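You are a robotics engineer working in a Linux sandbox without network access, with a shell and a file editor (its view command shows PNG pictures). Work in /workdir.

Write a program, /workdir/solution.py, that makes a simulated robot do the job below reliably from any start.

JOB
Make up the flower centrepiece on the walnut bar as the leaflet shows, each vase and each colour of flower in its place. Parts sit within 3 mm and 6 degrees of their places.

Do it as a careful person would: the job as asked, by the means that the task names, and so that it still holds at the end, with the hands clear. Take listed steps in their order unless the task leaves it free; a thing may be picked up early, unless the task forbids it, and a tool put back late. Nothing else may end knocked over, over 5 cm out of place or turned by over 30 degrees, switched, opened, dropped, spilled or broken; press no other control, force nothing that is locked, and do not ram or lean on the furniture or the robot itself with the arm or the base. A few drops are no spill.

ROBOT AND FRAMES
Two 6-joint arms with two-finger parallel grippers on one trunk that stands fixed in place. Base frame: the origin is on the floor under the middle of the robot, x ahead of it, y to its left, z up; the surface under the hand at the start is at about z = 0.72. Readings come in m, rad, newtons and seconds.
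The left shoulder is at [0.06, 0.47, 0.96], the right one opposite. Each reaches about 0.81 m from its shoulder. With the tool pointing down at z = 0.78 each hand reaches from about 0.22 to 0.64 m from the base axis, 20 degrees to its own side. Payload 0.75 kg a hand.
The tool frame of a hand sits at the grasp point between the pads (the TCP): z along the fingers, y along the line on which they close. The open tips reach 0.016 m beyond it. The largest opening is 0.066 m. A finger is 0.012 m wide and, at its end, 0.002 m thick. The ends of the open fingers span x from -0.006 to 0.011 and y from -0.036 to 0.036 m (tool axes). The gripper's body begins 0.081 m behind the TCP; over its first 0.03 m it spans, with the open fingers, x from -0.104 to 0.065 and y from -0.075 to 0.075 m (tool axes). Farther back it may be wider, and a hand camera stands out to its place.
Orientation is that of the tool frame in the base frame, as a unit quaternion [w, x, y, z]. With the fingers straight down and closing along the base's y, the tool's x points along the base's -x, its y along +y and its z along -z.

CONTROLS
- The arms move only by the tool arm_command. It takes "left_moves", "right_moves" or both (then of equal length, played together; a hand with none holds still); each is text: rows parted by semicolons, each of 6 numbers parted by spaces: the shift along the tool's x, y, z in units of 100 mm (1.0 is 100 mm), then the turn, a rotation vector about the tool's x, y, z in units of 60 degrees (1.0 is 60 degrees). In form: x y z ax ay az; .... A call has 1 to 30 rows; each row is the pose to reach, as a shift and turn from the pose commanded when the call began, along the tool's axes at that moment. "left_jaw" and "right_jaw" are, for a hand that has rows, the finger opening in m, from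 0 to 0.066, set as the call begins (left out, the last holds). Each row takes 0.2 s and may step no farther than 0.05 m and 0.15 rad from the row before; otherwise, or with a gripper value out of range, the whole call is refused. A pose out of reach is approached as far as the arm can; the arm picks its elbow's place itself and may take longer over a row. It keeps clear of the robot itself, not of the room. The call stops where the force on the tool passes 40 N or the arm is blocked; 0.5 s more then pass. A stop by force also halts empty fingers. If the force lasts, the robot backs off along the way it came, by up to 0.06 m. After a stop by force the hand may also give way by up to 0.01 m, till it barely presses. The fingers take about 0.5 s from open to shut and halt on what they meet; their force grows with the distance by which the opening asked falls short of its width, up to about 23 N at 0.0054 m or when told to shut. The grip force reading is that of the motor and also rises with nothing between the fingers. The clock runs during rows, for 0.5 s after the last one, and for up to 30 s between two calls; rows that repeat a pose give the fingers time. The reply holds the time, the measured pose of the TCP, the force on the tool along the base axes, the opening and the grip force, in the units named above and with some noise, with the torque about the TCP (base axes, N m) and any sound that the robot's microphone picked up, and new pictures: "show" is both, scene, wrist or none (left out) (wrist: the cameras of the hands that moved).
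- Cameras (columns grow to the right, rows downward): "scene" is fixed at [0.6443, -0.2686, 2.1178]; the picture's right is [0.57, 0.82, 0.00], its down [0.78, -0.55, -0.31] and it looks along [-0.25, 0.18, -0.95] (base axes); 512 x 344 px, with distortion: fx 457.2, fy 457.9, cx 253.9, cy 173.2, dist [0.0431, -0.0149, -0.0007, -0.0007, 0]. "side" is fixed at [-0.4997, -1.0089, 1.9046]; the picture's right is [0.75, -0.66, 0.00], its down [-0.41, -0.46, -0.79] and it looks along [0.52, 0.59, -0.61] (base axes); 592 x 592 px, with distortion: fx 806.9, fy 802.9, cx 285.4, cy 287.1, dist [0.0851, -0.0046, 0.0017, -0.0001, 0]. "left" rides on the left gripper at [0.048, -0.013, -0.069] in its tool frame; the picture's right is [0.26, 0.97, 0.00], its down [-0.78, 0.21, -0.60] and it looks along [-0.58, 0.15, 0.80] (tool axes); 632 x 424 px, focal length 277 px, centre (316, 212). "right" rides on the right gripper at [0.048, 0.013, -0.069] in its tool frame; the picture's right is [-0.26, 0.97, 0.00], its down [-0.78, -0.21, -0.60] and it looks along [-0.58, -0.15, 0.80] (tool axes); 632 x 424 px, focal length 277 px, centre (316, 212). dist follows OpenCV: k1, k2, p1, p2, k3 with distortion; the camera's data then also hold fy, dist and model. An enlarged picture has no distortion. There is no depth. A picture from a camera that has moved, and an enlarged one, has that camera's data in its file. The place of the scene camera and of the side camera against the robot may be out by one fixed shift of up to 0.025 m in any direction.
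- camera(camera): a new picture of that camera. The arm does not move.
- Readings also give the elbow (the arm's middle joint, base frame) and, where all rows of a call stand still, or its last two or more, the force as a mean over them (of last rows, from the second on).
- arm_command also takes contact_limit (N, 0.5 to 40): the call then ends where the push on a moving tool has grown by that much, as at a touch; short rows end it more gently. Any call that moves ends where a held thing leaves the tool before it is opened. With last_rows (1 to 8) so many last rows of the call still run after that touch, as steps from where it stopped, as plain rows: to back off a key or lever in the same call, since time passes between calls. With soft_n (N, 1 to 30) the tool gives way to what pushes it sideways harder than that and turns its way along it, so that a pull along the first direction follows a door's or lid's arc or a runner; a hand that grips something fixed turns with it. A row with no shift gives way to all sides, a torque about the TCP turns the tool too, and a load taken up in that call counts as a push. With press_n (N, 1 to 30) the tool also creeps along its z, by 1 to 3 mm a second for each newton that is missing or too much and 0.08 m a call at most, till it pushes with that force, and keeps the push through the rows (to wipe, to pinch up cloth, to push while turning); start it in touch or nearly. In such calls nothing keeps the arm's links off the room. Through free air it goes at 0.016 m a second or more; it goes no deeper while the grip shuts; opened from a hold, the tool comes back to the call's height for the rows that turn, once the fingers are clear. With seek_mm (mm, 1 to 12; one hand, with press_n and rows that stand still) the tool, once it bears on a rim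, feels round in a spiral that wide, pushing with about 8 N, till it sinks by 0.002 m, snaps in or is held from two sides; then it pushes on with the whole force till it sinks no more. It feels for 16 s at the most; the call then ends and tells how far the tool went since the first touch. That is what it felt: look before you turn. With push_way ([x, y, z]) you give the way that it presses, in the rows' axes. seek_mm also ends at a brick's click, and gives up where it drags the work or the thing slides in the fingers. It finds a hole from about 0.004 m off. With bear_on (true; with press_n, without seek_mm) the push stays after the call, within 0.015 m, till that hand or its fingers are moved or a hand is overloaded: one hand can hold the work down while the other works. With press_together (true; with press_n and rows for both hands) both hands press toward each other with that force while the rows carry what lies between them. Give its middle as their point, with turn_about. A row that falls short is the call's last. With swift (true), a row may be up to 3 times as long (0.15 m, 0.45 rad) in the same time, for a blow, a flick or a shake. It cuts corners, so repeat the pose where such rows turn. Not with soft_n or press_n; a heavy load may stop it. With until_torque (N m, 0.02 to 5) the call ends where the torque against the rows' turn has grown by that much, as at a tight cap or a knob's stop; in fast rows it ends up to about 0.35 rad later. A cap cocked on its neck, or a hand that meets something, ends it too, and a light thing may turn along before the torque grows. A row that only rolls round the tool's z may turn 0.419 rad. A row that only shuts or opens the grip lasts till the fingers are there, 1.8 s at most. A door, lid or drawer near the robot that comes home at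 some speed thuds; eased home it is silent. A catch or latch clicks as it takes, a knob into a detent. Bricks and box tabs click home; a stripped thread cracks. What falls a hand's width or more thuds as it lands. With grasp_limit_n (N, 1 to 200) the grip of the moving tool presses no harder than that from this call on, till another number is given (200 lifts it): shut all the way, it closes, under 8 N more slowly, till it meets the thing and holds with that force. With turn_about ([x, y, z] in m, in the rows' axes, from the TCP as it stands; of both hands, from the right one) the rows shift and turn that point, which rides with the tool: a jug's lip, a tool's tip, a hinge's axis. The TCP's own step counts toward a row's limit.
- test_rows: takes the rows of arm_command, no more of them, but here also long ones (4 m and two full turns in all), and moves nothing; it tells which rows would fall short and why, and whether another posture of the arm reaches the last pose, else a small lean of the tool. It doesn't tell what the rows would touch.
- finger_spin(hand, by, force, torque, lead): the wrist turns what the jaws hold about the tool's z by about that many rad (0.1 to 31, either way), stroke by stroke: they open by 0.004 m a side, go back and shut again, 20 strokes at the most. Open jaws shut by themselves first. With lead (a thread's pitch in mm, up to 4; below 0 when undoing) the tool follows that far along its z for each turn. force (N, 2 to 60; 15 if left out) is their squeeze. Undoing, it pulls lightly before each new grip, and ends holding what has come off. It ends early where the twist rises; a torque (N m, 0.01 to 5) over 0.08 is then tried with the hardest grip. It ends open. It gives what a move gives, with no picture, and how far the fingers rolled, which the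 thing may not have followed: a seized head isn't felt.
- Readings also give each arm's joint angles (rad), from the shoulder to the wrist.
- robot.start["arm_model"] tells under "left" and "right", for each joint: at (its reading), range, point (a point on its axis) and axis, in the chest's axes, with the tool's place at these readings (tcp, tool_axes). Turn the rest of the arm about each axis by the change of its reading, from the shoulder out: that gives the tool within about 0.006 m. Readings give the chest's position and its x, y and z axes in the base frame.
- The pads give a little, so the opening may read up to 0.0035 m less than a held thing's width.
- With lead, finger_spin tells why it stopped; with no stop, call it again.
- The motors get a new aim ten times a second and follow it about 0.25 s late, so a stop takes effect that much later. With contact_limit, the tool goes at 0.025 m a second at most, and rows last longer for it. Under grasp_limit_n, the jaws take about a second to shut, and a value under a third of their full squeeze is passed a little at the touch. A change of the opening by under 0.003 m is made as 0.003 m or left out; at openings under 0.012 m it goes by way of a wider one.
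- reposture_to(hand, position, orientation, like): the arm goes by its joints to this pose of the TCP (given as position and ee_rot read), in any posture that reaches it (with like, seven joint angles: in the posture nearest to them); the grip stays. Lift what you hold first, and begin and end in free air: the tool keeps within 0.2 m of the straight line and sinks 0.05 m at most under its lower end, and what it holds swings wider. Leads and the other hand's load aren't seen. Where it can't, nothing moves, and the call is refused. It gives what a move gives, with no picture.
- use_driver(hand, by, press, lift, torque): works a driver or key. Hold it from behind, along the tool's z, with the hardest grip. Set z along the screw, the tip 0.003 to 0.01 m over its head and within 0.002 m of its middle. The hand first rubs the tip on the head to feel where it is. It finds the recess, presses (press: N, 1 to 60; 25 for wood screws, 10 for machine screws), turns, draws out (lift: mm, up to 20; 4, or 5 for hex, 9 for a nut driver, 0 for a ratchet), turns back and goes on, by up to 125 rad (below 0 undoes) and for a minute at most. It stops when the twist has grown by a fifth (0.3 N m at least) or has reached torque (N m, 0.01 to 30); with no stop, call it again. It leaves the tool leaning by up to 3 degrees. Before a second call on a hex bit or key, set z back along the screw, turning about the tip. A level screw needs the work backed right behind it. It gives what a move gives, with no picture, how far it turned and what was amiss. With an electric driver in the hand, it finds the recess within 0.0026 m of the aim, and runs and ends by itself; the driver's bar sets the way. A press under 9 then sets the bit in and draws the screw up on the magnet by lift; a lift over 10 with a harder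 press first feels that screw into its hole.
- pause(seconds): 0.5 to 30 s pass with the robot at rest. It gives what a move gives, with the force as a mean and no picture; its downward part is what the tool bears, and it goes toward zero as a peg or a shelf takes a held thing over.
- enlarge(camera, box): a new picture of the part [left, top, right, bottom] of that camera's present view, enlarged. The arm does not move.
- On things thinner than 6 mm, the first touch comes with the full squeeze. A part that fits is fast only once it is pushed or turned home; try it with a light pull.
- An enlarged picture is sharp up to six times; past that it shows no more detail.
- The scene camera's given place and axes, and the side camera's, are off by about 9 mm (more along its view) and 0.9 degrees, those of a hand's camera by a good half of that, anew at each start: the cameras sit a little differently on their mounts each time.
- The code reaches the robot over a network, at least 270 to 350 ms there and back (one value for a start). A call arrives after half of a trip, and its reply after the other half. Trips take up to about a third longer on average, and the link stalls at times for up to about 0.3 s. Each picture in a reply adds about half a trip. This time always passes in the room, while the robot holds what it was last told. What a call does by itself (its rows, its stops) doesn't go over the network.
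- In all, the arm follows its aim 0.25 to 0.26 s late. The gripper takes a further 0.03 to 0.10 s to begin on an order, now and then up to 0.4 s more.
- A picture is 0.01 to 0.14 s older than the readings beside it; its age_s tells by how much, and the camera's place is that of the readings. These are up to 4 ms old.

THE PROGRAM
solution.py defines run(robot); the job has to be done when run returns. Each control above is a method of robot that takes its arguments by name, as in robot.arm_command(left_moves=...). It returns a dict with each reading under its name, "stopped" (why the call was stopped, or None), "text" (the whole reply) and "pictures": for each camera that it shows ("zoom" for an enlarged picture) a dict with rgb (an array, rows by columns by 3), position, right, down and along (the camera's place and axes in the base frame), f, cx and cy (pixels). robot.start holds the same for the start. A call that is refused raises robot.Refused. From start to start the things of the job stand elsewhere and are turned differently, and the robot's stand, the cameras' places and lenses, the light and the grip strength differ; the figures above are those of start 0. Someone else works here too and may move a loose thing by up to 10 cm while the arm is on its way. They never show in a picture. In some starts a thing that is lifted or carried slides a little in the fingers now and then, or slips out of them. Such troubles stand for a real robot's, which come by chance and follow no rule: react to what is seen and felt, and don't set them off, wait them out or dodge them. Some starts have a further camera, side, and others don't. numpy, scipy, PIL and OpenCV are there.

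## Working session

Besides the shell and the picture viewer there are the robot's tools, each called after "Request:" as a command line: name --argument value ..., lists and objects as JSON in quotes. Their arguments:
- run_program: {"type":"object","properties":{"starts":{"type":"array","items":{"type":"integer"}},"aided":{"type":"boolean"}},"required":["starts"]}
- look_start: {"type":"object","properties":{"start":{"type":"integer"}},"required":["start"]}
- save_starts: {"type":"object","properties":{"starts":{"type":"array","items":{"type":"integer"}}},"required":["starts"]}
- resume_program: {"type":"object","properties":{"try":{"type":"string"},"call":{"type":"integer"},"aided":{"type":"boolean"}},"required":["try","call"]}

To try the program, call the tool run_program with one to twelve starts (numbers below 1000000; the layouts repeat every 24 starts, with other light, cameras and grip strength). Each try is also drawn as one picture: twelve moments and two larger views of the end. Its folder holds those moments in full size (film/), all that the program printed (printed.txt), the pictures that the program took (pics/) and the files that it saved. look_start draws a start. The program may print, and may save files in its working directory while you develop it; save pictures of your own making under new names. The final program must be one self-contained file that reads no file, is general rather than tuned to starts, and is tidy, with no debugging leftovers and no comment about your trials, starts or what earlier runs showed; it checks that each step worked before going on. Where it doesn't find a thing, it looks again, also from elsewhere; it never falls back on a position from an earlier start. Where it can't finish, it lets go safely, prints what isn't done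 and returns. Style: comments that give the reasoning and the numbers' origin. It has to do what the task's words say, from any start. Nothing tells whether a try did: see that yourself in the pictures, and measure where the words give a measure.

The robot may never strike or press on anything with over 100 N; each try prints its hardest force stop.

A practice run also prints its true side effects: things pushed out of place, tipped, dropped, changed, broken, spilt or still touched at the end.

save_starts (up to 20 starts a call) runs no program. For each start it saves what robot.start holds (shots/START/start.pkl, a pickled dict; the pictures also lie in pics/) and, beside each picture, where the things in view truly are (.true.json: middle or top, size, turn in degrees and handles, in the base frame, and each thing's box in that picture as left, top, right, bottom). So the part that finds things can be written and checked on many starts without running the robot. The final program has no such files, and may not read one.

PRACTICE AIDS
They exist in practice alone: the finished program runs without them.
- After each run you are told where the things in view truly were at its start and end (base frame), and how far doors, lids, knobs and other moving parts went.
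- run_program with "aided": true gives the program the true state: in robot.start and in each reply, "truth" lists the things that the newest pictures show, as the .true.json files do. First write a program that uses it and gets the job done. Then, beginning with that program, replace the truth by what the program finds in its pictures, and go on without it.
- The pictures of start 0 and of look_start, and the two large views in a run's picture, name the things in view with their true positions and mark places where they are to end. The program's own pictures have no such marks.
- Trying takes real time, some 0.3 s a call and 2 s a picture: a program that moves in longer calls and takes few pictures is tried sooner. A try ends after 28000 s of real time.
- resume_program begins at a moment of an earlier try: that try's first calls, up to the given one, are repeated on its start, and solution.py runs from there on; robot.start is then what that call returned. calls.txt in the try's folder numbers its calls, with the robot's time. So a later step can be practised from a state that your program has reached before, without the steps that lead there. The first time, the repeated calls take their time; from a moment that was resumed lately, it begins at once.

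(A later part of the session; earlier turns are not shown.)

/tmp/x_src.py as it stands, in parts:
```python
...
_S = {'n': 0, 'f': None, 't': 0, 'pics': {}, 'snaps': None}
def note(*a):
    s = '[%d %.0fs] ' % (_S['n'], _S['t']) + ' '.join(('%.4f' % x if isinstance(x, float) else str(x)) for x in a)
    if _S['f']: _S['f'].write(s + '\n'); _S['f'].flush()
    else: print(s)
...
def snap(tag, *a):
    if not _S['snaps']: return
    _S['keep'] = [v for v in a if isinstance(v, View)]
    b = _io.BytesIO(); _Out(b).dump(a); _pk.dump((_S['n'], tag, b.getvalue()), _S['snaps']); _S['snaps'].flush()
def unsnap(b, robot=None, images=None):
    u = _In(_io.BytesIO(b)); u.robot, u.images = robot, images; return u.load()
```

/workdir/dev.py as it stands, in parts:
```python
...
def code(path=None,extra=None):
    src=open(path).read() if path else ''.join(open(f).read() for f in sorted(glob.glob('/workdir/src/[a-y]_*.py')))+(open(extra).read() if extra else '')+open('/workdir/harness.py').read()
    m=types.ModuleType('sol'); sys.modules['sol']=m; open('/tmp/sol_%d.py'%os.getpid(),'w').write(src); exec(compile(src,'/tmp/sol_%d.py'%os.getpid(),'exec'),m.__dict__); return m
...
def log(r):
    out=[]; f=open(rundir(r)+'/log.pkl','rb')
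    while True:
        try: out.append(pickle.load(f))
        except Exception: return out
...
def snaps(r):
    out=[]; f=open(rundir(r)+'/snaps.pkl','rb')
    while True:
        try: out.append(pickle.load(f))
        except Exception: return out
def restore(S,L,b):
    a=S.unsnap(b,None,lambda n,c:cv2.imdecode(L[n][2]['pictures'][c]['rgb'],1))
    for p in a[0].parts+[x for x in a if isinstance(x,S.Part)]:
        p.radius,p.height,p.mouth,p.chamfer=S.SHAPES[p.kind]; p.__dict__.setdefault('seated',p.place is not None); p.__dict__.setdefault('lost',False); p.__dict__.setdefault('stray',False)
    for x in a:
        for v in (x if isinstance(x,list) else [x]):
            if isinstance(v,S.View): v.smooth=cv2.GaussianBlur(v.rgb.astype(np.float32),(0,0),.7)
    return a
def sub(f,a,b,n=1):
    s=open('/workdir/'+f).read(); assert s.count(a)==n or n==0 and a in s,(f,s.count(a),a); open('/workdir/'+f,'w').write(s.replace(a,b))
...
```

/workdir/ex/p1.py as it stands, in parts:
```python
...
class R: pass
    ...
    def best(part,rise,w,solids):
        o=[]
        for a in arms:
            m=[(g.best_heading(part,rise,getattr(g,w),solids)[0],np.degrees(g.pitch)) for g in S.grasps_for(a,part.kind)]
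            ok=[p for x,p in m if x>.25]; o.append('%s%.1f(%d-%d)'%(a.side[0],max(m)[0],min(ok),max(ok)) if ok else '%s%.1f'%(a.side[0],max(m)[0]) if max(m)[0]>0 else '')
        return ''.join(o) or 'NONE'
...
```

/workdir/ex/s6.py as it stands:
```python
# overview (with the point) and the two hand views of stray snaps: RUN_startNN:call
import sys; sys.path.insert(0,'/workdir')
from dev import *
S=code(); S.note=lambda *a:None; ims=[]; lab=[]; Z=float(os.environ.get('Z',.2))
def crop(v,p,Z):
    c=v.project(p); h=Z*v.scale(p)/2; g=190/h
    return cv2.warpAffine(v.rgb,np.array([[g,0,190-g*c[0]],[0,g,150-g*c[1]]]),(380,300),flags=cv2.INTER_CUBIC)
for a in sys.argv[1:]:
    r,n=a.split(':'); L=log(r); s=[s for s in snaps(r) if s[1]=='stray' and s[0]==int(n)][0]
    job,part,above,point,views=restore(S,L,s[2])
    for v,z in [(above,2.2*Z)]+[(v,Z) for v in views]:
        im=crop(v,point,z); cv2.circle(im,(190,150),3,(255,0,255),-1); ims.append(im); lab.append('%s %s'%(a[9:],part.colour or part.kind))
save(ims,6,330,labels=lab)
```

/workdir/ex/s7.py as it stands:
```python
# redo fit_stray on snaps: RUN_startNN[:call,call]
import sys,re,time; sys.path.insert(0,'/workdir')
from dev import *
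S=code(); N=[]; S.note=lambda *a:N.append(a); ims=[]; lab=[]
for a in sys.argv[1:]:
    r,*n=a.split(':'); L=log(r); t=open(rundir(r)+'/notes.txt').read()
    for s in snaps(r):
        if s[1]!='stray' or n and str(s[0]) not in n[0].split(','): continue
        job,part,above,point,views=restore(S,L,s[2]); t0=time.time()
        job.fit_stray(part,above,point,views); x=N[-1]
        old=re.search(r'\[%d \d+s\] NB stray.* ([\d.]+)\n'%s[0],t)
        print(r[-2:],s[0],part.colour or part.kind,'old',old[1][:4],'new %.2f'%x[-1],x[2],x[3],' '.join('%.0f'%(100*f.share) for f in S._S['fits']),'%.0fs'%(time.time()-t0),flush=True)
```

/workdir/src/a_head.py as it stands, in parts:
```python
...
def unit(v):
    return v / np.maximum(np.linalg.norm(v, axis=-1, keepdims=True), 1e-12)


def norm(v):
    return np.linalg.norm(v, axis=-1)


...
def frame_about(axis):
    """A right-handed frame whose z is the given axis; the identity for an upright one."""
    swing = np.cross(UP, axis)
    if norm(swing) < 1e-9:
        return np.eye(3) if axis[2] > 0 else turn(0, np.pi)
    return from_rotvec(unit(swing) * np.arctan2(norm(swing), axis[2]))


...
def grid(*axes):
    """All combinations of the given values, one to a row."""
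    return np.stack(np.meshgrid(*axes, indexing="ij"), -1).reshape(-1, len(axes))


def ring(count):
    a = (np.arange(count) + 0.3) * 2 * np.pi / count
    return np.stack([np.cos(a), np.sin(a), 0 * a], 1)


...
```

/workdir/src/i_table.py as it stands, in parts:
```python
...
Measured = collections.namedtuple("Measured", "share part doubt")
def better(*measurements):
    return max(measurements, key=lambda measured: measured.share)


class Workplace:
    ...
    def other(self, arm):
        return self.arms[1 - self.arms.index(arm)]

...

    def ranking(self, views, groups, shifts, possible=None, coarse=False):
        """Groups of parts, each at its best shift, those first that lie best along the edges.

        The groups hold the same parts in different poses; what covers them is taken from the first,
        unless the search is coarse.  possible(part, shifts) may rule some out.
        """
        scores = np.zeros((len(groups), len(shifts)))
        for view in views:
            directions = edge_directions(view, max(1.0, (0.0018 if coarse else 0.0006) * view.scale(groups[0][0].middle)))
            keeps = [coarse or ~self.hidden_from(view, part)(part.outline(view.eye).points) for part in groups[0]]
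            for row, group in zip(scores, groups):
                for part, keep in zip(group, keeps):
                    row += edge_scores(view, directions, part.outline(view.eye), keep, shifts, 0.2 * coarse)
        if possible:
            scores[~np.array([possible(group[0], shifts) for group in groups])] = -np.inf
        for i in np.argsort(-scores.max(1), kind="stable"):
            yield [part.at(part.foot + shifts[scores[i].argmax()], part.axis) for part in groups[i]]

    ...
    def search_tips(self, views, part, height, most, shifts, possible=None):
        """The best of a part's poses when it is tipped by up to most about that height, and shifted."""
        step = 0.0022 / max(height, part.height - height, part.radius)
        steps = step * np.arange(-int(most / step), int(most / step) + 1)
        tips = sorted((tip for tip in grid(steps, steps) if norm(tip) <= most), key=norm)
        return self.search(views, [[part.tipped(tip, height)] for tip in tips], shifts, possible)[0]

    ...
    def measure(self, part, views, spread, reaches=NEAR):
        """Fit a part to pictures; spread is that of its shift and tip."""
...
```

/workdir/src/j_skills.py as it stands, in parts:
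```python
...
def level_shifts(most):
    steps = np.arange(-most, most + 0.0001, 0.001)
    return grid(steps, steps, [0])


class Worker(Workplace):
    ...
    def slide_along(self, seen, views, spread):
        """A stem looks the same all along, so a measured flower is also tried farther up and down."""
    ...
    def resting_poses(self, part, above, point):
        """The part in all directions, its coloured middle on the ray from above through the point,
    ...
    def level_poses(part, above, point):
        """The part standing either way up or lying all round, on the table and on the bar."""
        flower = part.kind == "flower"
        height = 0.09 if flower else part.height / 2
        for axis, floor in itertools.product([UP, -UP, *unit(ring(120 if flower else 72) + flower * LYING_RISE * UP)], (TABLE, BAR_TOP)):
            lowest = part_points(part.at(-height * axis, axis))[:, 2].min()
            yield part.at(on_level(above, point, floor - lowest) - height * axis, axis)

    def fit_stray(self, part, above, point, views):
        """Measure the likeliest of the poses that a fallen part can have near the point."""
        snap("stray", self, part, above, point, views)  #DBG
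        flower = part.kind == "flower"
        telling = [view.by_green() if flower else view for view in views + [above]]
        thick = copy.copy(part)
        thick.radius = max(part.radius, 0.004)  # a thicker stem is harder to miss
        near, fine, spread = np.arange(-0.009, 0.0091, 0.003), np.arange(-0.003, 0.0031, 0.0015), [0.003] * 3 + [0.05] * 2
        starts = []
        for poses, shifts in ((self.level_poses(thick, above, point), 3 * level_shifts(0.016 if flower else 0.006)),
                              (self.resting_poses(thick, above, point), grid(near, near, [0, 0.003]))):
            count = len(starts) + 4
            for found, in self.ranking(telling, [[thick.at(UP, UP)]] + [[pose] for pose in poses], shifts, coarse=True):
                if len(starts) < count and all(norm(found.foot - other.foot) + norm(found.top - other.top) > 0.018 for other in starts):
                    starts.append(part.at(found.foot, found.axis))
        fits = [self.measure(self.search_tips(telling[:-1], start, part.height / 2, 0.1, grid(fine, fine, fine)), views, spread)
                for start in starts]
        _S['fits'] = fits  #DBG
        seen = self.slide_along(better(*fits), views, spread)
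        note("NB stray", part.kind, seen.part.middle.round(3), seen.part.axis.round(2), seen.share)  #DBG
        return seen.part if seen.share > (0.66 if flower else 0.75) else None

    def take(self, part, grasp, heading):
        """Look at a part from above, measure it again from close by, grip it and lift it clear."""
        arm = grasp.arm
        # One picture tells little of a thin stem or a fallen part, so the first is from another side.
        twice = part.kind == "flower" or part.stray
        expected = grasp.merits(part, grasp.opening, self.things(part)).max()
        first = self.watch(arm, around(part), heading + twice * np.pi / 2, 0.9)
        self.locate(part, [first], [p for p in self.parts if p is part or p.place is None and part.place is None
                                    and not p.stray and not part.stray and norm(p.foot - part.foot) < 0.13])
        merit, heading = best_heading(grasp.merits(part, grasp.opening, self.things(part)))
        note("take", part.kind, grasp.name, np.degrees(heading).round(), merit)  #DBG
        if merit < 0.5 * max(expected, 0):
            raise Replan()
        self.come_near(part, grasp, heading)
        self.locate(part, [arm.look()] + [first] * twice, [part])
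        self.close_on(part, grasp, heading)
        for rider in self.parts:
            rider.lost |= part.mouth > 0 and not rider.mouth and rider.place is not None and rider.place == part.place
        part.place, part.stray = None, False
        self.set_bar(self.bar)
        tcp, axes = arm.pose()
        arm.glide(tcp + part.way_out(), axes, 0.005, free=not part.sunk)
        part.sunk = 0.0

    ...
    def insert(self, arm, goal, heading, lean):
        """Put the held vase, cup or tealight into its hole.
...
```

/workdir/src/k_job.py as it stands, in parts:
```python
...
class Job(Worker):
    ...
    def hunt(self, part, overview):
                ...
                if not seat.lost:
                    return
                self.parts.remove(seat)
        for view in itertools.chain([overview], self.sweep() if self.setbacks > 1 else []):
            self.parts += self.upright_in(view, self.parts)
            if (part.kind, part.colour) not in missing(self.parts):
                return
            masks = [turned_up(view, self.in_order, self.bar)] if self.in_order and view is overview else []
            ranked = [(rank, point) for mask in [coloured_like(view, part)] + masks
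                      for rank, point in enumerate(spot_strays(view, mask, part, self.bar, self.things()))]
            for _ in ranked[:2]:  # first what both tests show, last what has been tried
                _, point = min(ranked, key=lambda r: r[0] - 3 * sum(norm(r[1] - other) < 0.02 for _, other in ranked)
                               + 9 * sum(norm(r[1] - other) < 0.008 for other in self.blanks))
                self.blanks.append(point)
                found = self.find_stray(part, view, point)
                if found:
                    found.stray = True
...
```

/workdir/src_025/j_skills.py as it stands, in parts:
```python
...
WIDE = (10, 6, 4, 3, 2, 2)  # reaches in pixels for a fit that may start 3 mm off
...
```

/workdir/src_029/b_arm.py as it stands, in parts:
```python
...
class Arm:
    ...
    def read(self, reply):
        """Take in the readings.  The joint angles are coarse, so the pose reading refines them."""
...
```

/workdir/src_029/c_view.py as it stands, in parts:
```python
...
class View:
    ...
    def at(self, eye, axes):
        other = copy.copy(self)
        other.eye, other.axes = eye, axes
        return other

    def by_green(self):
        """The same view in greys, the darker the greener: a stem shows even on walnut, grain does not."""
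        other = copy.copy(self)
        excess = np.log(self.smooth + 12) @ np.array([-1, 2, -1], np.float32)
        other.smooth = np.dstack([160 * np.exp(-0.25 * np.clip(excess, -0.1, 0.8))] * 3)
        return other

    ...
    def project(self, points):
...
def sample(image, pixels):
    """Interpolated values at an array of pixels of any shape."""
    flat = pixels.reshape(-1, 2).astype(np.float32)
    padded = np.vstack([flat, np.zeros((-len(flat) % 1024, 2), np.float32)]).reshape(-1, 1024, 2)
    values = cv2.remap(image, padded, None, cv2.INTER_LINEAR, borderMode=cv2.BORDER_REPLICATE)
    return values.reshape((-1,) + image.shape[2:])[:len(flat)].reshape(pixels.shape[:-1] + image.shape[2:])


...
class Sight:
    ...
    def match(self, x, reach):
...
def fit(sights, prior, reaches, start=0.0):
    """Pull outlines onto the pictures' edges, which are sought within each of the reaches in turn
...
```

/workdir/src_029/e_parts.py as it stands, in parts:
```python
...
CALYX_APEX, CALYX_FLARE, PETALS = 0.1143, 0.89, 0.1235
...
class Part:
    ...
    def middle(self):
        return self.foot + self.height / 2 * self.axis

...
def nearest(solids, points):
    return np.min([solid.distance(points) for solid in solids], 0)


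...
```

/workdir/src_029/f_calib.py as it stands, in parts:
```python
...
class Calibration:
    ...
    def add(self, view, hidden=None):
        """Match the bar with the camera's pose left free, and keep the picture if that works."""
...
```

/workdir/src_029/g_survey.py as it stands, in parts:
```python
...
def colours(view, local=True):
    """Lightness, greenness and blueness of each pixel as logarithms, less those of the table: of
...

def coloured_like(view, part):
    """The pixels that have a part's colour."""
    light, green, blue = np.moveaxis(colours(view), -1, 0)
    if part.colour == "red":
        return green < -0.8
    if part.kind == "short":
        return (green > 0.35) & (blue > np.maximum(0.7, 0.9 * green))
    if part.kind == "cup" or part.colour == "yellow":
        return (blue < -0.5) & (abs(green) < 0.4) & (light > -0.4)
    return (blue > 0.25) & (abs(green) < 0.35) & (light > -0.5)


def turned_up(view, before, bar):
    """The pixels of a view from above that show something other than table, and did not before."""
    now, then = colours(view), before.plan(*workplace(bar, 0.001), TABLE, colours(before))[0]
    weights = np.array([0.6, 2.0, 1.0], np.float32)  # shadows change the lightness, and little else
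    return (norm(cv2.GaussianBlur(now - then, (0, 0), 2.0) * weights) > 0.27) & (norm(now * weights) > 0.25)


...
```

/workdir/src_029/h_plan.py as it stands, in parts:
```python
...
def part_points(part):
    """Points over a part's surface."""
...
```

View /workdir/v/m.png

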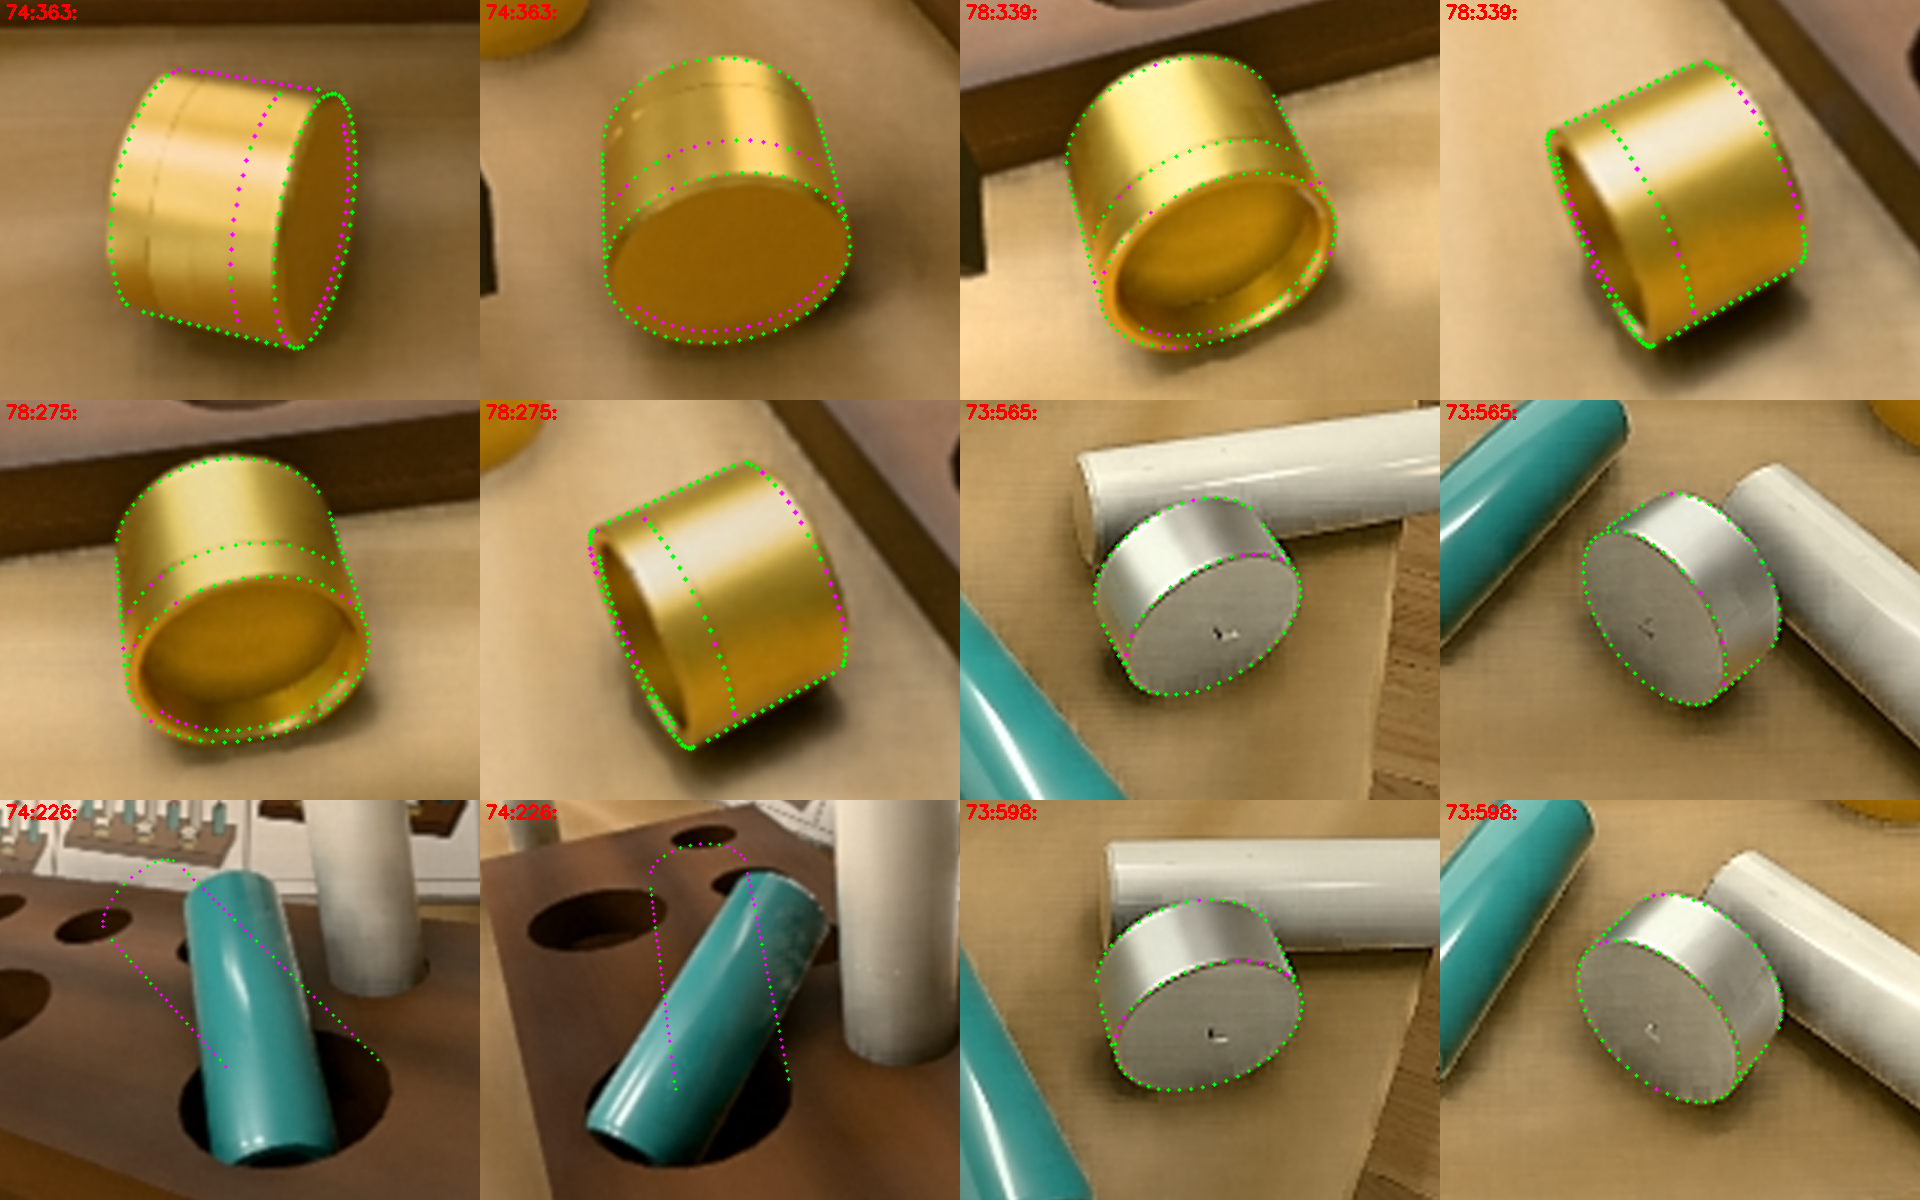

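```bash
cd /workdir && python3 - <<'E'
import dev
s=open('src/j_skills.py').read()
a=s.index('    def fit_stray'); b=s.index('    def take(')
s=s[:a]+'''    def fit_stray(self, part, above, point, views):
        """Measure the likeliest of the poses that a fallen part can have near the point."""
        snap("stray", self, part, above, point, views)  #DBG
        flower = part.kind == "flower"
        telling = [view.by_green() if flower else view for view in views + [above]]
        thick = copy.copy(part)
        thick.radius = max(part.radius, 0.004)  # a thicker stem is harder to miss
        step = 0.003 if flower else 0.002
        near, fine, spread = np.arange(-3, 4) * step, np.arange(-2, 3) * step / 2, [0.003] * 3 + [0.05] * 2
        sinks = np.outer(np.arange(-0.003, 0.004 if flower else 0.017, 0.003), unit(point - above.eye))  # into a socket
        starts = []
        for poses, shifts in ((self.level_poses(thick, above, point), level_shifts(0.016 if flower else 0.009) * step / 0.001),
                              (self.resting_poses(thick, above, point), (grid(near, near, [0]) + sinks[:, None]).reshape(-1, 3))):
            count = len(starts) + 5
            for found, in self.ranking(telling, [[pose] for pose in poses], shifts, coarse=step):
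                if len(starts) < count and all(norm(found.foot - other.foot) + norm(found.top - other.top) > 0.018 for other in starts):
                    starts.append(part.at(found.foot, found.axis))
        fits = [self.measure(self.search_tips(telling[:-1], start, part.height / 2, 0.1, grid(fine, fine, fine)), views, spread)
                for start in starts]
        _S['fits'] = fits  #DBG
        seen = better(Measured(0, part, 1), *[fit for fit in fits if nearest(self.parts, part_points(fit.part)).min() > -0.002])
        if flower:
            seen = self.slide_along(seen, views, spread)
        else:
            seen = better(seen, self.measure(part.at(seen.part.top, -seen.part.axis), views, spread, WIDE))
        note("NB stray", part.kind, seen.part.middle.round(3), seen.part.axis.round(2), seen.share)  #DBG
        return seen.part if seen.share > 0.72 else None

'''+s[b:]
open('src/j_skills.py','w').write(s)
dev.sub('src/i_table.py','''possible=None, coarse=False):''','''possible=None, coarse=0.0):''')
dev.sub('src/i_table.py','''unless the search is coarse.  possible''','''unless the search is coarse, by steps of that length.  possible''')
dev.sub('src/i_table.py','''max(1.0, (0.0018 if coarse else 0.0006) * view''','''max(1.0, max(0.0006, 0.9 * coarse - 0.001) * view''')
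dev.sub('src/i_table.py','''keeps = [coarse or ~self''','''keeps = [coarse > 0 or ~self''')
dev.sub('src/i_table.py','''shifts, 0.2 * coarse)''','''shifts, 0.2 * (coarse > 0))''')
E
(python3 ex/s7.py 029_start72:233,308,403,571,673,679 029_start73:219,463,565,598,701 029_start75:118,556 029_start76:372 029_start77:217,301,489 > /tmp/a.txt &
python3 ex/s7.py 029_start74:226,316,363,1019,1424,353,358,367 029_start78:117,275,280,339,343,371,409,528,519 > /tmp/b.txt; wait); cat /tmp/a.txt /tmp/b.txt
```

```text
Still running in the background as job /tmp/bash_jobs.1000/c97e5d1e0b02 (pid 20287).
```

```bash
cat /tmp/a.txt /tmp/b.txt
```

```text
72 233 short old 0.90 new 0.95 [0.456 0.002 0.763] [-0.55 -0.84 -0.01] 95 89 50 78 91 71 86 94 42 71 35s
72 308 cup old 0.78 new 0.79 [ 0.403 -0.072  0.747] [-0.58 -0.6   0.56] 41 49 48 47 51 79 74 54 49 54 35s
72 403 cup old 0.86 new 0.87 [ 0.39  -0.052  0.749] [ 0.77 -0.01 -0.64] 57 54 54 49 50 86 64 87 43 48 33s
72 571 red old 0.30 new 0.93 [ 0.525 -0.313  0.733] [0.97 0.17 0.16] 93 90 54 90 47 33 31 28 28 26 56s
72 673 red old 0.83 new 0.84 [ 0.23  -0.311  0.785] [ 0.01 -0.01 -1.  ] 68 84 31 70 74 46 43 45 84 31 59s
72 679 white old 0.55 new 0.73 [0.453 0.169 0.728] [0.99 0.16 0.02] 42 73 69 52 41 58 62 60 55 40 66s
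73 219 short old 0.94 new 0.94 [0.43  0.121 0.731] [-0.81  0.58 -0.01] 94 94 56 60 44 64 58 53 65 66 31s
73 463 tealight old 0.57 new 0.89 [0.393 0.087 0.738] [-0.63  0.77 -0.  ] 84 89 51 52 47 61 63 51 58 55 22s
73 565 tealight old 0.57 new 0.92 [0.393 0.087 0.738] [-0.64  0.76 -0.  ] 91 92 59 53 55 59 57 53 62 54 21s
73 598 tealight old 0.56 new 0.92 [0.393 0.087 0.739] [-0.64  0.77 -0.  ] 92 90 54 56 53 53 57 55 51 53 20s
73 701 tealight old 0.32 new 0.67 [ 0.594 -0.437  0.837] [-0.99 -0.1   0.09] 41 44 40 31 20 54 51 25 64 49 33s
75 118 tall old 0.89 new 0.90 [ 0.466 -0.011  0.763] [-0.36  0.93  0.  ] 90 90 77 90 82 80 89 87 72 63 39s
75 556 white old 0.46 new 0.41 [0.457 0.051 0.831] [ 0.22 -0.76 -0.61] 63 17 24 67 29 41 38 54 30 41 66s
76 372 tealight old 0.92 new 0.93 [0.46  0.006 0.759] [ 0.01  0.   -1.  ] 93 92 63 61 42 53 49 36 35 51 22s
77 217 short old 0.82 new 0.94 [0.456 0.041 0.762] [ 0.68 -0.74 -0.02] 82 94 41 0 0 59 55 54 58 57 31s
77 301 cup old 0.45 new 0.88 [ 0.409 -0.049  0.768] [ 0.   -0.01  1.  ] 88 80 49 55 52 33 35 42 41 36 32s
77 489 white old 0.41 new 0.68 [ 0.283 -0.335  0.737] [-0.02  0.98  0.2 ] 68 54 50 40 55 38 37 34 41 24 66s
74 226 short old 0.57 new 0.97 [ 0.461 -0.022  0.759] [0.86 0.32 0.39] 43 52 37 51 48 97 86 91 45 56 40s
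74 316 short old 0.51 new 0.99 [ 0.462 -0.021  0.759] [0.86 0.32 0.4 ] 55 54 49 53 51 99 98 56 61 45 40s
74 353 short old 0.41 new 0.49 [ 0.326 -0.084  0.727] [ 0.88 -0.31 -0.36] 42 44 32 31 46 32 30 36 32 49 30s
74 358 short old 0.51 new 0.52 [ 0.324 -0.091  0.736] [ 0.8   0.11 -0.6 ] 51 50 39 42 43 34 48 46 52 45 29s
74 363 cup old 0.67 new 0.84 [ 0.319 -0.077  0.744] [ 0.47  0.88 -0.  ] 69 84 47 39 36 49 47 47 46 42 32s
74 367 cup old 0.52 new 0.80 [ 0.447 -0.031  0.736] [ 0.02  0.01 -1.  ] 80 43 70 18 42 51 39 42 42 45 61s
74 1019 short old 0.88 new 0.96 [ 0.47  -0.016  0.761] [0.35 0.82 0.45] 48 50 52 0 49 93 96 74 43 92 40s
74 1424 red old 0.38 new 0.67 [ 0.576 -0.398  0.759] [-0.78 -0.3   0.55] 59 53 54 44 48 26 27 34 66 53 66s
78 117 tall old 0.87 new 0.89 [0.535 0.005 0.763] [ 0.8  -0.6  -0.04] 87 86 78 70 88 88 89 57 40 54 40s
78 275 cup old 0.40 new 0.86 [ 0.392 -0.119  0.744] [-0.97 -0.22 -0.02] 86 50 43 80 48 49 48 38 44 45 34s
78 280 cup old 0.41 new 0.86 [ 0.392 -0.119  0.745] [-0.98 -0.21 -0.02] 86 75 48 38 42 37 53 44 41 48 35s
78 339 cup old 0.45 new 0.85 [ 0.392 -0.119  0.744] [-0.98 -0.21 -0.01] 50 85 43 80 46 43 44 39 46 45 36s
78 343 cup old 0.43 new 0.79 [ 0.392 -0.119  0.744] [-0.98 -0.21 -0.02] 79 49 73 50 44 48 42 51 38 42 35s
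78 371 cup old 0.45 new 0.86 [ 0.392 -0.119  0.743] [-0.98 -0.22 -0.01] 86 74 40 47 51 42 48 43 44 38 34s
78 409 cup old 0.37 new 0.85 [ 0.392 -0.118  0.744] [-0.98 -0.22 -0.02] 85 42 49 75 40 40 37 39 43 38 34s
78 519 cup old 0.23 new 0.38 [ 0.517 -0.351  0.743] [-0.99  0.13 -0.08] 28 24 34 38 29 24 21 19 26 23 32s
78 528 red old 0.52 new 0.98 [ 0.692 -0.378  0.73 ] [-0.83  0.54  0.15] 98 92 27 40 37 54 33 50 34 32 59s
```

```bash
cd /workdir && cat > ex/s9.py <<'E'
# colour shares of accepted strays from notes of runs (and given false ones)
import sys,re,time; sys.path.insert(0,'/workdir')
from dev import *
S=code(); S.note=lambda *a:None
C=[]
for l in open('/tmp/a.txt').read().splitlines()+open('/tmp/b.txt').read().splitlines():
    m=re.match(r'(\d+) (\d+) \w+ old \S+ new (\S+) \[(.*?)\] \[(.*?)\]',l)
    if float(m[3])>.6: C.append(('029_start'+m[1],int(m[2]),float(m[3]),m[4],m[5]))
for d in sorted(glob.glob('/workdir/runs/02[789]*')):
    for m in re.finditer(r'\[(\d+) \d+s\] NB stray \w+ \[(.*?)\] \[(.*?)\] (\S+)',open(d+'/notes.txt').read()):
        r=d.split('/')[-1]
        if float(m[4])>.72 and not any(c[:2]==(r,int(m[1])) for c in C): C.append((r,int(m[1]),float(m[4]),m[2],m[3]))
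last=None
for r,n,share,p,ax in sorted(C):
    if r!=last: L=log(r); SN=[s for s in snaps(r) if s[1]=='stray']; last=r
    job,part,above,point,views=restore(S,L,[s for s in SN if s[0]==n][0][2]); p,ax=(np.array(x.split(),float) for x in (p,ax)); ax=S.unit(ax); part=part.at(p-part.height/2*ax,ax)
    out=[]
    for col in (['red','yellow','white'] if part.colour else [None]):
        q=S.copy.copy(part); q.colour=col
        out.append(' '.join('%2.0f'%(100*S.colour_share(v,q)) for v in [above]+views))
    print(r[2:3],r[-2:],n,part.colour or part.kind,'%.2f'%share,' | '.join(out),flush=True)
E
python3 - <<'E'
import dev
dev.sub('src/g_survey.py','''def turned_up(''','''def colour_share(view, part):
    """How much of a part, or of a flower's head, has its colour in a picture."""
    if part.kind == "flower":
        points = part.foot + PETALS * part.axis + 0.013 * ring(24) @ frame_about(part.axis).T
    else:
        points = (part_points(part) + part.middle) / 2
    return sample(coloured_like(view, part).astype(np.float32), view.project(points)).mean()


def turned_up(''')
E
sed -n '/^def sample/,/^class/p' src/c_view.py | head -8; python3 ex/s9.py 2>&1 | paste - - | cut -c1-170
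```

```text
def sample(image, pixels):
    """Interpolated values at an array of pixels of any shape."""
    flat = pixels.reshape(-1, 2).astype(np.float32)
    padded = np.vstack([flat, np.zeros((-len(flat) % 1024, 2), np.float32)]).reshape(-1, 1024, 2)
    values = cv2.remap(image, padded, None, cv2.INTER_LINEAR, borderMode=cv2.BORDER_REPLICATE)
    return values.reshape((-1,) + image.shape[2:])[:len(flat)].reshape(pixels.shape[:-1] + image.shape[2:])


numpy/_core/fromnumeric.py:3860: RuntimeWarning: Mean of empty slice.	  ret
numpy/_core/_methods.py:136: RuntimeWarning: invalid value encountered in d
7 63 308 short 0.96  0 98 100	7 63 1270 white 0.94  0  0  0 |  0  0  0 |  0 58 95
7 65 195 tall 0.82  0 26  3	8 54 1579 white 0.98  0  0  0 |  0  0  0 | 59  0 19
8 54 1656 white 0.99  0  0  0 |  0  0  1 | 51 17  0	9 72 116 tall 0.95 100 100 95
9 72 233 short 0.95 100 96 88	9 72 308 cup 0.79  0 87 85
9 72 403 cup 0.87 75 28 56	9 72 571 red 0.93  9 18 24 |  0  0  0 |  0  0  0
9 72 673 red 0.84  0 26  0 |  0  0  0 |  0 50 95	9 72 679 white 0.73  0  0  0 |  0  0  0 |  0  0  0
9 73 112 tall 0.95 100 100 90	9 73 219 short 0.94 100 97 97
9 73 463 tealight 0.89 82 100 22	9 73 565 tealight 0.92  0 100 87
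9 73 598 tealight 0.92 86 100 64	9 73 701 tealight 0.67  0  1  0
9 73 710 red 0.98 74 39 35 |  0 17 29 |  0  0  0	9 74 122 tall 0.96 100 100 100
9 74 226 short 0.97 89 100 100	9 74 316 short 0.99 87 100 100
9 74 363 cup 0.84 48 12 63	9 74 367 cup 0.80  0  0  0
9 74 1019 short 0.96  0 100 100	9 74 1424 red 0.67  0  0  0 |  0  0  0 |  0  0  0
9 75 118 tall 0.90 100 100 100	9 75 486 red 1.00  0  0 76 |  0  0  0 |  0  8  0
9 76 178 short 0.93 100 100 90	9 76 372 tealight 0.93 100 94 92
9 77 115 tall 0.93 100 100 100	9 77 217 short 0.94 100 99 100
9 77 301 cup 0.88  0 48 65	9 77 305 cup 0.89  0 38 59
9 77 489 white 0.68  0  0  0 |  0  0  0 |  0  0  0	9 77 550 white 0.83 65 72 57 |  0  0  0 |  0  0  0
9 77 603 white 0.99 58  0 58 |  5  0  0 |  0  0  0	9 78 117 tall 0.89 100 100 29
9 78 275 cup 0.86 61 35 50	9 78 280 cup 0.86 61 36 42
9 78 339 cup 0.85 61 49 44	9 78 343 cup 0.79 61 50 43
9 78 371 cup 0.86  0 37 45	9 78 409 cup 0.85 51 45 50
9 78 528 red 0.98 73 61 21 |  8  0  0 |  0  0  0	9 78 596 red 0.96  0 99 34 |  0  0  0 |  0  0  0
9 79 134 tall 0.90 99  3 19	
```

```bash
cd /workdir && grep -E "survey|hunt|take |NB true" runs/029_start77/notes.txt | sed -n '/^\[44[0-9]\|^\[45[0-9]/,$p' | cut -c1-230 | head -14; Z=.18 python3 ex/s6.py 029_start77:495 029_start77:550 029_start77:545 029_start77:603
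```

```text
[456 1150s] survey False 20 {'tall': 2, 'short': 3, 'red': 3, 'white': 2, 'yellow': 2, 'tealight': 2, 'cup': 2}
[458 1160s] take flower ('right', 0.126, 40) -68.0000 1.0300
[474 1200s] NB true [('short', 91, [0.458, 0.046, 0.763]), ('tall ', 90, [0.389, 0.133, 0.733]), ('chrys', 33, [0.497, -0.327, 0.825])]
[484 1200s] survey True 19 {'tall': 2, 'short': 3, 'red': 3, 'white': 1, 'yellow': 2, 'tealight': 2, 'cup': 2}
[484 1200s] NB hunt flower white
[498 1328s] take flower ('right', 0.126, 30) 140.0000 1.0138
[541 1413s] survey True 19 {'tall': 2, 'short': 3, 'white': 1, 'red': 2, 'yellow': 2, 'tealight': 2, 'cup': 2}
[541 1413s] NB hunt flower white
[553 1540s] take flower ('right', 0.025, 110) -112.0000 0.9619
[562 1565s] NB true [('short', 91, [0.458, 0.046, 0.763]), ('tall ', 90, [0.389, 0.133, 0.733]), ('chrys', 180, [0.466, -0.238, 0.787])]
[566 1565s] survey False 20 {'tall': 2, 'short': 3, 'white': 2, 'red': 2, 'yellow': 2, 'tealight': 2, 'cup': 2}
[568 1585s] take flower ('right', 0.055, 130) 152.0000 0.9692
[585 1633s] NB true [('short', 91, [0.458, 0.046, 0.763]), ('tall ', 90, [0.389, 0.133, 0.733]), ('chrys', 81, [0.422, 0.276, 0.732])]
[595 1633s] survey True 19 {'tall': 2, 'short': 3, 'white': 1, 'red': 2, 'yellow': 2, 'tealight': 2, 'cup': 2}
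```

View /workdir/v/m.png

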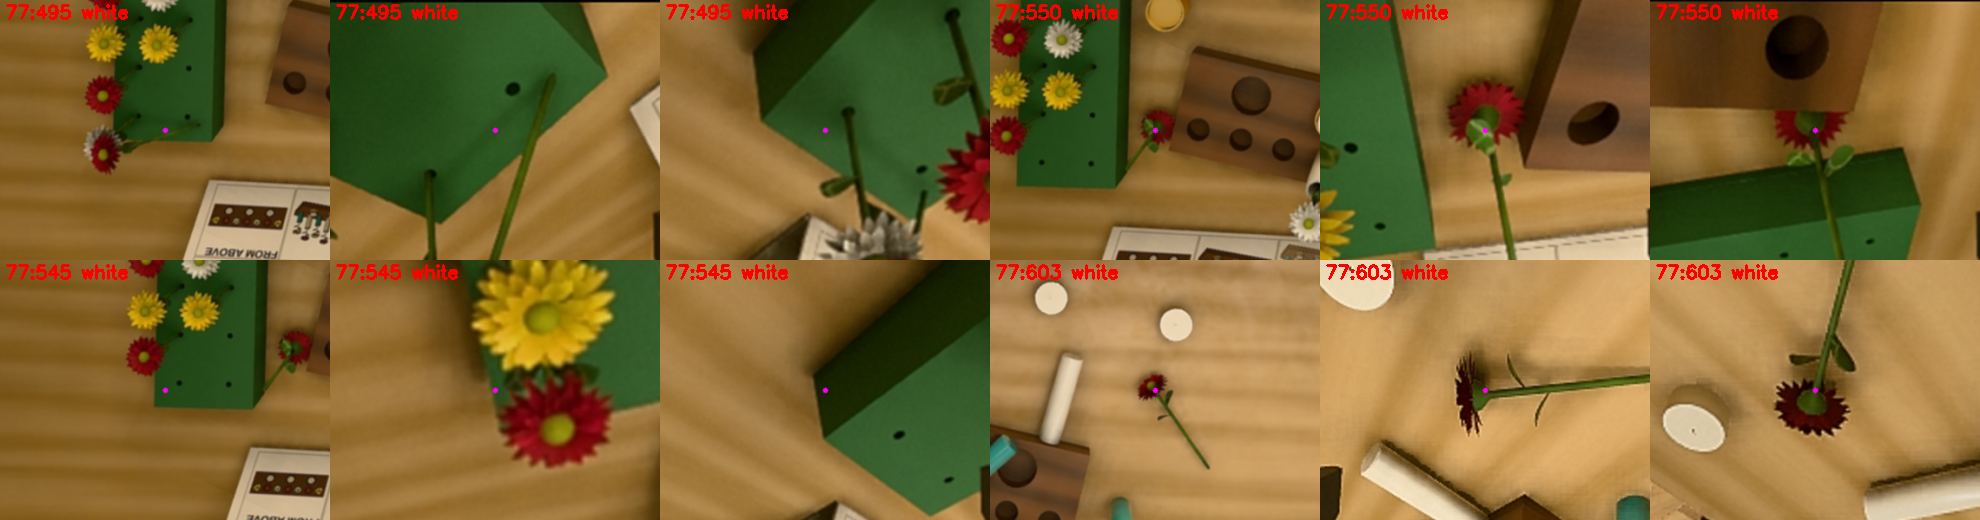

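```bash
cd /workdir; awk -F'[][ ]' '$2>=310 && $2<=358' runs/029_start72/notes.txt | grep -v " way \|watch" | cut -c1-170 | head -40; echo; awk -F'[][ ]' '$2>=367 && $2<=440' runs/029_start74/notes.txt | grep -v " way \|watch\|align" | cut -c1-150 | head -36
```

```text
[310 780s] measure cup [[114, 146], [113, 143], [59, 81]] [-0.4 -0.8  0.5 -1.  -3.7] 0.77 0.007
[310 780s] NB mouth 0.8606
[312 791s] === plan cup None 8 free 0.1083 direct 0.1083 relay 0.0000
[315 802s] measure cup [[127, 148]] [1.  1.7 0.3 0.7 0.4] 0.86 0.002
[315 802s] locate [0.  0.7 0.3] 0.8581
[315 802s] take cup ('left', 0.028, 30) -120.0000 1.0381
[317 806s] measure cup [[126, 148]] [0.8 1.7 0.1 6.  6.4] 0.85 0.006
[317 806s] locate [-0.3 -0.4  0.1] 0.8514
[321 813s] shut [-2.1 -0.6  0.6] 0.0454
[322 815s] === plan cup None 8 held 0.1083 direct 0.1445 relay 0.0000
[329 837s] align 259 305 [ 0.5 -0.2  1.5] [[-0.4, 0.0, 0.0], [0.2, 0.1, -0.8]]
[329 837s] measure cup [[120, 132], [72, 78]] [  1.3  -0.8  -0.7   9.6 -38.3] 0.91 0.003
[329 837s] insert cup 8 left -0.0750 [-0.89  0.84  1.23 -0.09  0.47  0.15]
[333 843s] align 252 299 [-0.   0.1  0.2] [[-0.2, -0.1, -0.1], [0.2, 0.1, -0.5]]
[333 843s] measure cup [[111, 136], [72, 79]] [ 0.1 -0.2  0.  -1.1 -3.2] 0.85 0.003
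[347 859s] home [3.5 1.9 6.9] [-4.4  0.3]
[348 863s] slid [-2.7  2.2  2.4] [-3.6  0.5]
[353 869s] align 81 279 [ 0.8 -0.4 -0.2] [[0.2, -0.1, 0.1], [-0.5, 0.2, 0.8]]
[353 869s] SETBACK the bar is not where it was
[356 878s] find_bar 251 549 [ -8.2  -8.6 -13.6]
[357 878s] spot_bar 0.39822856 [ 0.476  -0.016  -1.4312]
[358 878s] NB bar moved 456 514 [-3.3 -1.1 13.6]
[358 878s] === plan cup None 8 held 0.7581 direct 0.0000 relay 0.5037

[367 975s] measure cup [[68, 129], [36, 70]] [ -2.6  -0.1   0.9 -33.4   5.8] 0.52 0.007
[367 975s] NB stray cup [ 0.471 -0.058  0.868] [ 0.39 -0.02  0.92] 0.5226
[368 998s] === plan cup None 8 free 0.8032 direct 0.8032 relay 0.0000
[371 1012s] measure cup [[132, 146]] [ 2.  -0.5  0.8  0.4 -0. ] 0.90 0.002
[371 1012s] locate [-0.  -0.4  0.8] 0.9041
[371 1012s] take cup ('right', 0.028, 40) 140.0000 0.9476
[373 1016s] measure cup [[120, 148]] [ 0.9 -0.8  0.1  6.3 -3.9] 0.81 0.005
[373 1016s] locate [-0.2  0.2  0.1] 0.8108
[378 1024s] shut [-0.6  0.1  0.7] 0.0452
[379 1026s] === plan cup None 8 held 0.8032 direct 0.8011 relay 0.0000
[386 1050s] measure cup [[103, 130], [56, 74]] [-0.1  0.6 -0.5  4.  -0.2] 0.78 0.003
[386 1050s] measure cup [[104, 130], [56, 74]] [-0.1  0.6 -0.5  4.  -0.2] 0.78 0.003
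[386 1050s] insert cup 8 right 0.0750 [ 1.01  0.77  1.39 -0.79  0.7   1.32]
[390 1056s] measure cup [[109, 131], [48, 75]] [   1.7    0.4    0.2 -154.3  -35. ] 0.76 0.004
[390 1056s] measure cup [[107, 130], [47, 76]] [  0.9  -0.4   0.2 -76.8  39.9] 0.75 0.004
[390 1056s] REPLAN
[390 1056s] === plan cup None 8 held 0.8032 direct 0.8039 relay 0.0000
[396 1068s] measure cup [[98, 131], [65, 80]] [  0.7   0.2   0.2 -55.6 -18.8] 0.77 0.004
[396 1068s] measure cup [[97, 131], [68, 80]] [ -0.1   0.2   0.2  20.3 -17.1] 0.78 0.004
[396 1068s] insert cup 8 right 0.0750 [ 0.95  0.77  1.32 -0.45  0.71  0.89]
[400 1074s] measure cup [[67, 129], [50, 79]] [   1.6    0.8    0.9 -153.5  -12.9] 0.56 0.004
[400 1074s] measure cup [[58, 131], [47, 79]] [  1.2   0.7  -0.3 -55.  -51.2] 0.50 0.004
[400 1074s] measure cup [[91, 128], [71, 81]] [ -0.   -0.1   0.   -6.8 -12.9] 0.78 0.004
[400 1074s] measure cup [[91, 128], [71, 81]] [ -0.   -0.1   0.   -6.8 -12.9] 0.78 0.004
[400 1074s] REPLAN
[400 1074s] === plan cup None 8 held 0.8032 direct 0.6650 relay 0.0000
[408 1106s] measure cup [[38, 125], [27, 87]] [  0.9  -0.3   0.6 -98.  -23.6] 0.31 0.006
[408 1106s] measure cup [[51, 120], [32, 89]] [ -0.1   0.4   0.5 -33.   -0.9] 0.40 0.006
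[408 1106s] measure cup [[60, 71], [67, 81]] [ 0.2  0.5  0.1 13.   3.4] 0.84 0.007
[408 1106s] measure cup [[60, 71], [67, 81]] [ 0.2  0.5  0.1 13.   3.4] 0.84 0.007
[408 1106s] REPLAN
[408 1106s] === plan cup None 8 held 0.8033 direct 0.6896 relay 0.0000
[416 1138s] measure cup [[43, 77], [26, 94]] [  0.7  -0.4   0.3 -73.9 -10.9] 0.40 0.007
[416 1138s] measure cup [[29, 94], [38, 96]] [  0.2   0.4  -0.3 -60.2 -31. ] 0.35 0.007
[416 1138s] measure cup [[74, 123], [56, 89]] [  0.3   0.7  -0.8  14.8 -53.2] 0.61 0.004
[416 1138s] measure cup [[74, 123], [56, 89]] [  0.3   0.7  -0.8  14.8 -53.2] 0.61 0.004
```

```bash
cd /workdir && python3 - <<'E'
import dev
# colour checks
dev.sub('src/g_survey.py','''def colour_share(view, part):
    """How much of a part, or of a flower's head, has its colour in a picture."""
    if part.kind == "flower":
        points = part.foot + PETALS * part.axis + 0.013 * ring(24) @ frame_about(part.axis).T
    else:
        points = (part_points(part) + part.middle) / 2
    return sample(coloured_like(view, part).astype(np.float32), view.project(points)).mean()
''','''def colour_shares(views, part):
    """For each colour that a part can have, how much of it (of a flower, the head) has it, in the
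    picture that shows this best."""
    points, choices = (part_points(part) + part.middle) / 2, [None]
    if part.kind == "flower":
        points = part.foot + PETALS * part.axis + 0.013 * ring(24) @ frame_about(part.axis).T
        choices = ["red", "yellow", "white"]
    return {colour: max(sample(coloured_like(view, part.kind, colour).astype(np.float32), view.project(points)).mean()
                        for view in views) for colour in choices}
''')
dev.sub('src/g_survey.py','''def coloured_like(view, part):
    """The pixels that have a part's colour."""
    light, green, blue = np.moveaxis(colours(view), -1, 0)
    if part.colour == "red":
        return green < -0.8
    if part.kind == "short":
        return (green > 0.35) & (blue > np.maximum(0.7, 0.9 * green))
    if part.kind == "cup" or part.colour == "yellow":''','''def coloured_like(view, kind, colour):
    """The pixels that have the colour of such a part."""
    light, green, blue = np.moveaxis(colours(view), -1, 0)
    if colour == "red":
        return green < -0.8
    if kind == "short":
        return (green > 0.35) & (blue > np.maximum(0.7, 0.9 * green))
    if kind == "cup" or colour == "yellow":''')
dev.sub('src/k_job.py','coloured_like(view, part)]','coloured_like(view, part.kind, part.colour)]')
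E
cat > ex/co1.py <<'E'
# colour shares of flowers in all well fitted measurements of some runs, by true colour
import sys,re,time,warnings; sys.path.insert(0,'/workdir'); warnings.simplefilter('ignore')
from dev import *
S=code(); S.note=lambda *a:None; R={}
for r in sys.argv[1:]:
    L=log(r); seen=set()
    for s in snaps(r):
        if s[1]!='measure' or s[0] in seen: continue
        a=S.unsnap(s[2])
        if a[1].kind!='flower' or len(a[2])<2 or not any(arm.held for arm in a[0].arms) or a[1].sunk: continue
        seen.add(s[0]); job,part,views,spread,reaches=restore(S,L,s[2])
        c=S.colour_shares(views,part); R.setdefault(part.colour,[]).append((r[-2:],s[0],*[int(100*c[k]) for k in ('red','yellow','white')]))
for i,k in enumerate(('red','yellow','white')):
    x=np.array([v[2:] for v in R[k]]); print(k,len(x),'own pct',np.percentile(x[:,i],[0,10,50]),'max each',x.max(0)); print([v for v in R[k] if v[2+i]<=max(v[2:])*.999][:12])
E
python3 ex/co1.py $(ls runs | grep 028_ | head -5) > /tmp/a.txt & python3 ex/co1.py $(ls runs | grep 028_ | tail -5) > /tmp/b.txt; wait; cat /tmp/a.txt /tmp/b.txt
```

```text
red 36 own pct [ 0. 18. 63.] max each [82 41 16]
[('48', 860, 0, 0, 1), ('48', 883, 0, 22, 0), ('48', 887, 0, 41, 4)]
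yellow 34 own pct [ 0.  0. 11.] max each [  1 100  25]
[('40', 1022, 0, 5, 8), ('40', 1213, 0, 0, 6), ('43', 925, 0, 0, 22), ('43', 929, 0, 0, 10), ('44', 985, 0, 0, 0), ('48', 965, 0, 0, 2), ('48', 983, 0, 0, 0), ('48', 989, 0, 0, 16), ('48', 993, 0, 0, 25)]
white 24 own pct [0. 0. 0.] max each [0 3 0]
[('40', 1394, 0, 0, 0), ('40', 1400, 0, 0, 0), ('40', 1404, 0, 0, 0), ('40', 1474, 0, 0, 0), ('40', 1478, 0, 0, 0), ('43', 1080, 0, 0, 0), ('43', 1084, 0, 0, 0), ('43', 1130, 0, 0, 0), ('43', 1134, 0, 0, 0), ('44', 1103, 0, 0, 0), ('44', 1107, 0, 0, 0), ('44', 1154, 0, 0, 0)]
red 30 own pct [ 8.  13.7 52. ] max each [80 16 24]
[]
yellow 26 own pct [0.  0.  6.5] max each [ 0 87  1]
[('53', 1215, 0, 0, 0), ('53', 1299, 0, 0, 0), ('54', 996, 0, 0, 0), ('54', 1000, 0, 0, 0), ('55', 1006, 0, 0, 0), ('55', 1024, 0, 0, 0), ('55', 1028, 0, 0, 0), ('65', 1010, 0, 0, 0), ('65', 1033, 0, 0, 0), ('65', 1037, 0, 0, 0)]
white 49 own pct [0. 0. 0.] max each [16  7 41]
[('53', 1340, 0, 0, 0), ('53', 1346, 0, 3, 0), ('53', 1364, 0, 0, 0), ('53', 1368, 0, 0, 0), ('53', 1405, 0, 0, 0), ('53', 1409, 0, 0, 0), ('54', 1161, 0, 0, 0), ('54', 1165, 0, 0, 0), ('54', 1331, 0, 0, 0), ('54', 1335, 0, 0, 0), ('54', 1341, 0, 0, 0), ('54', 1408, 0, 0, 0)]
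```

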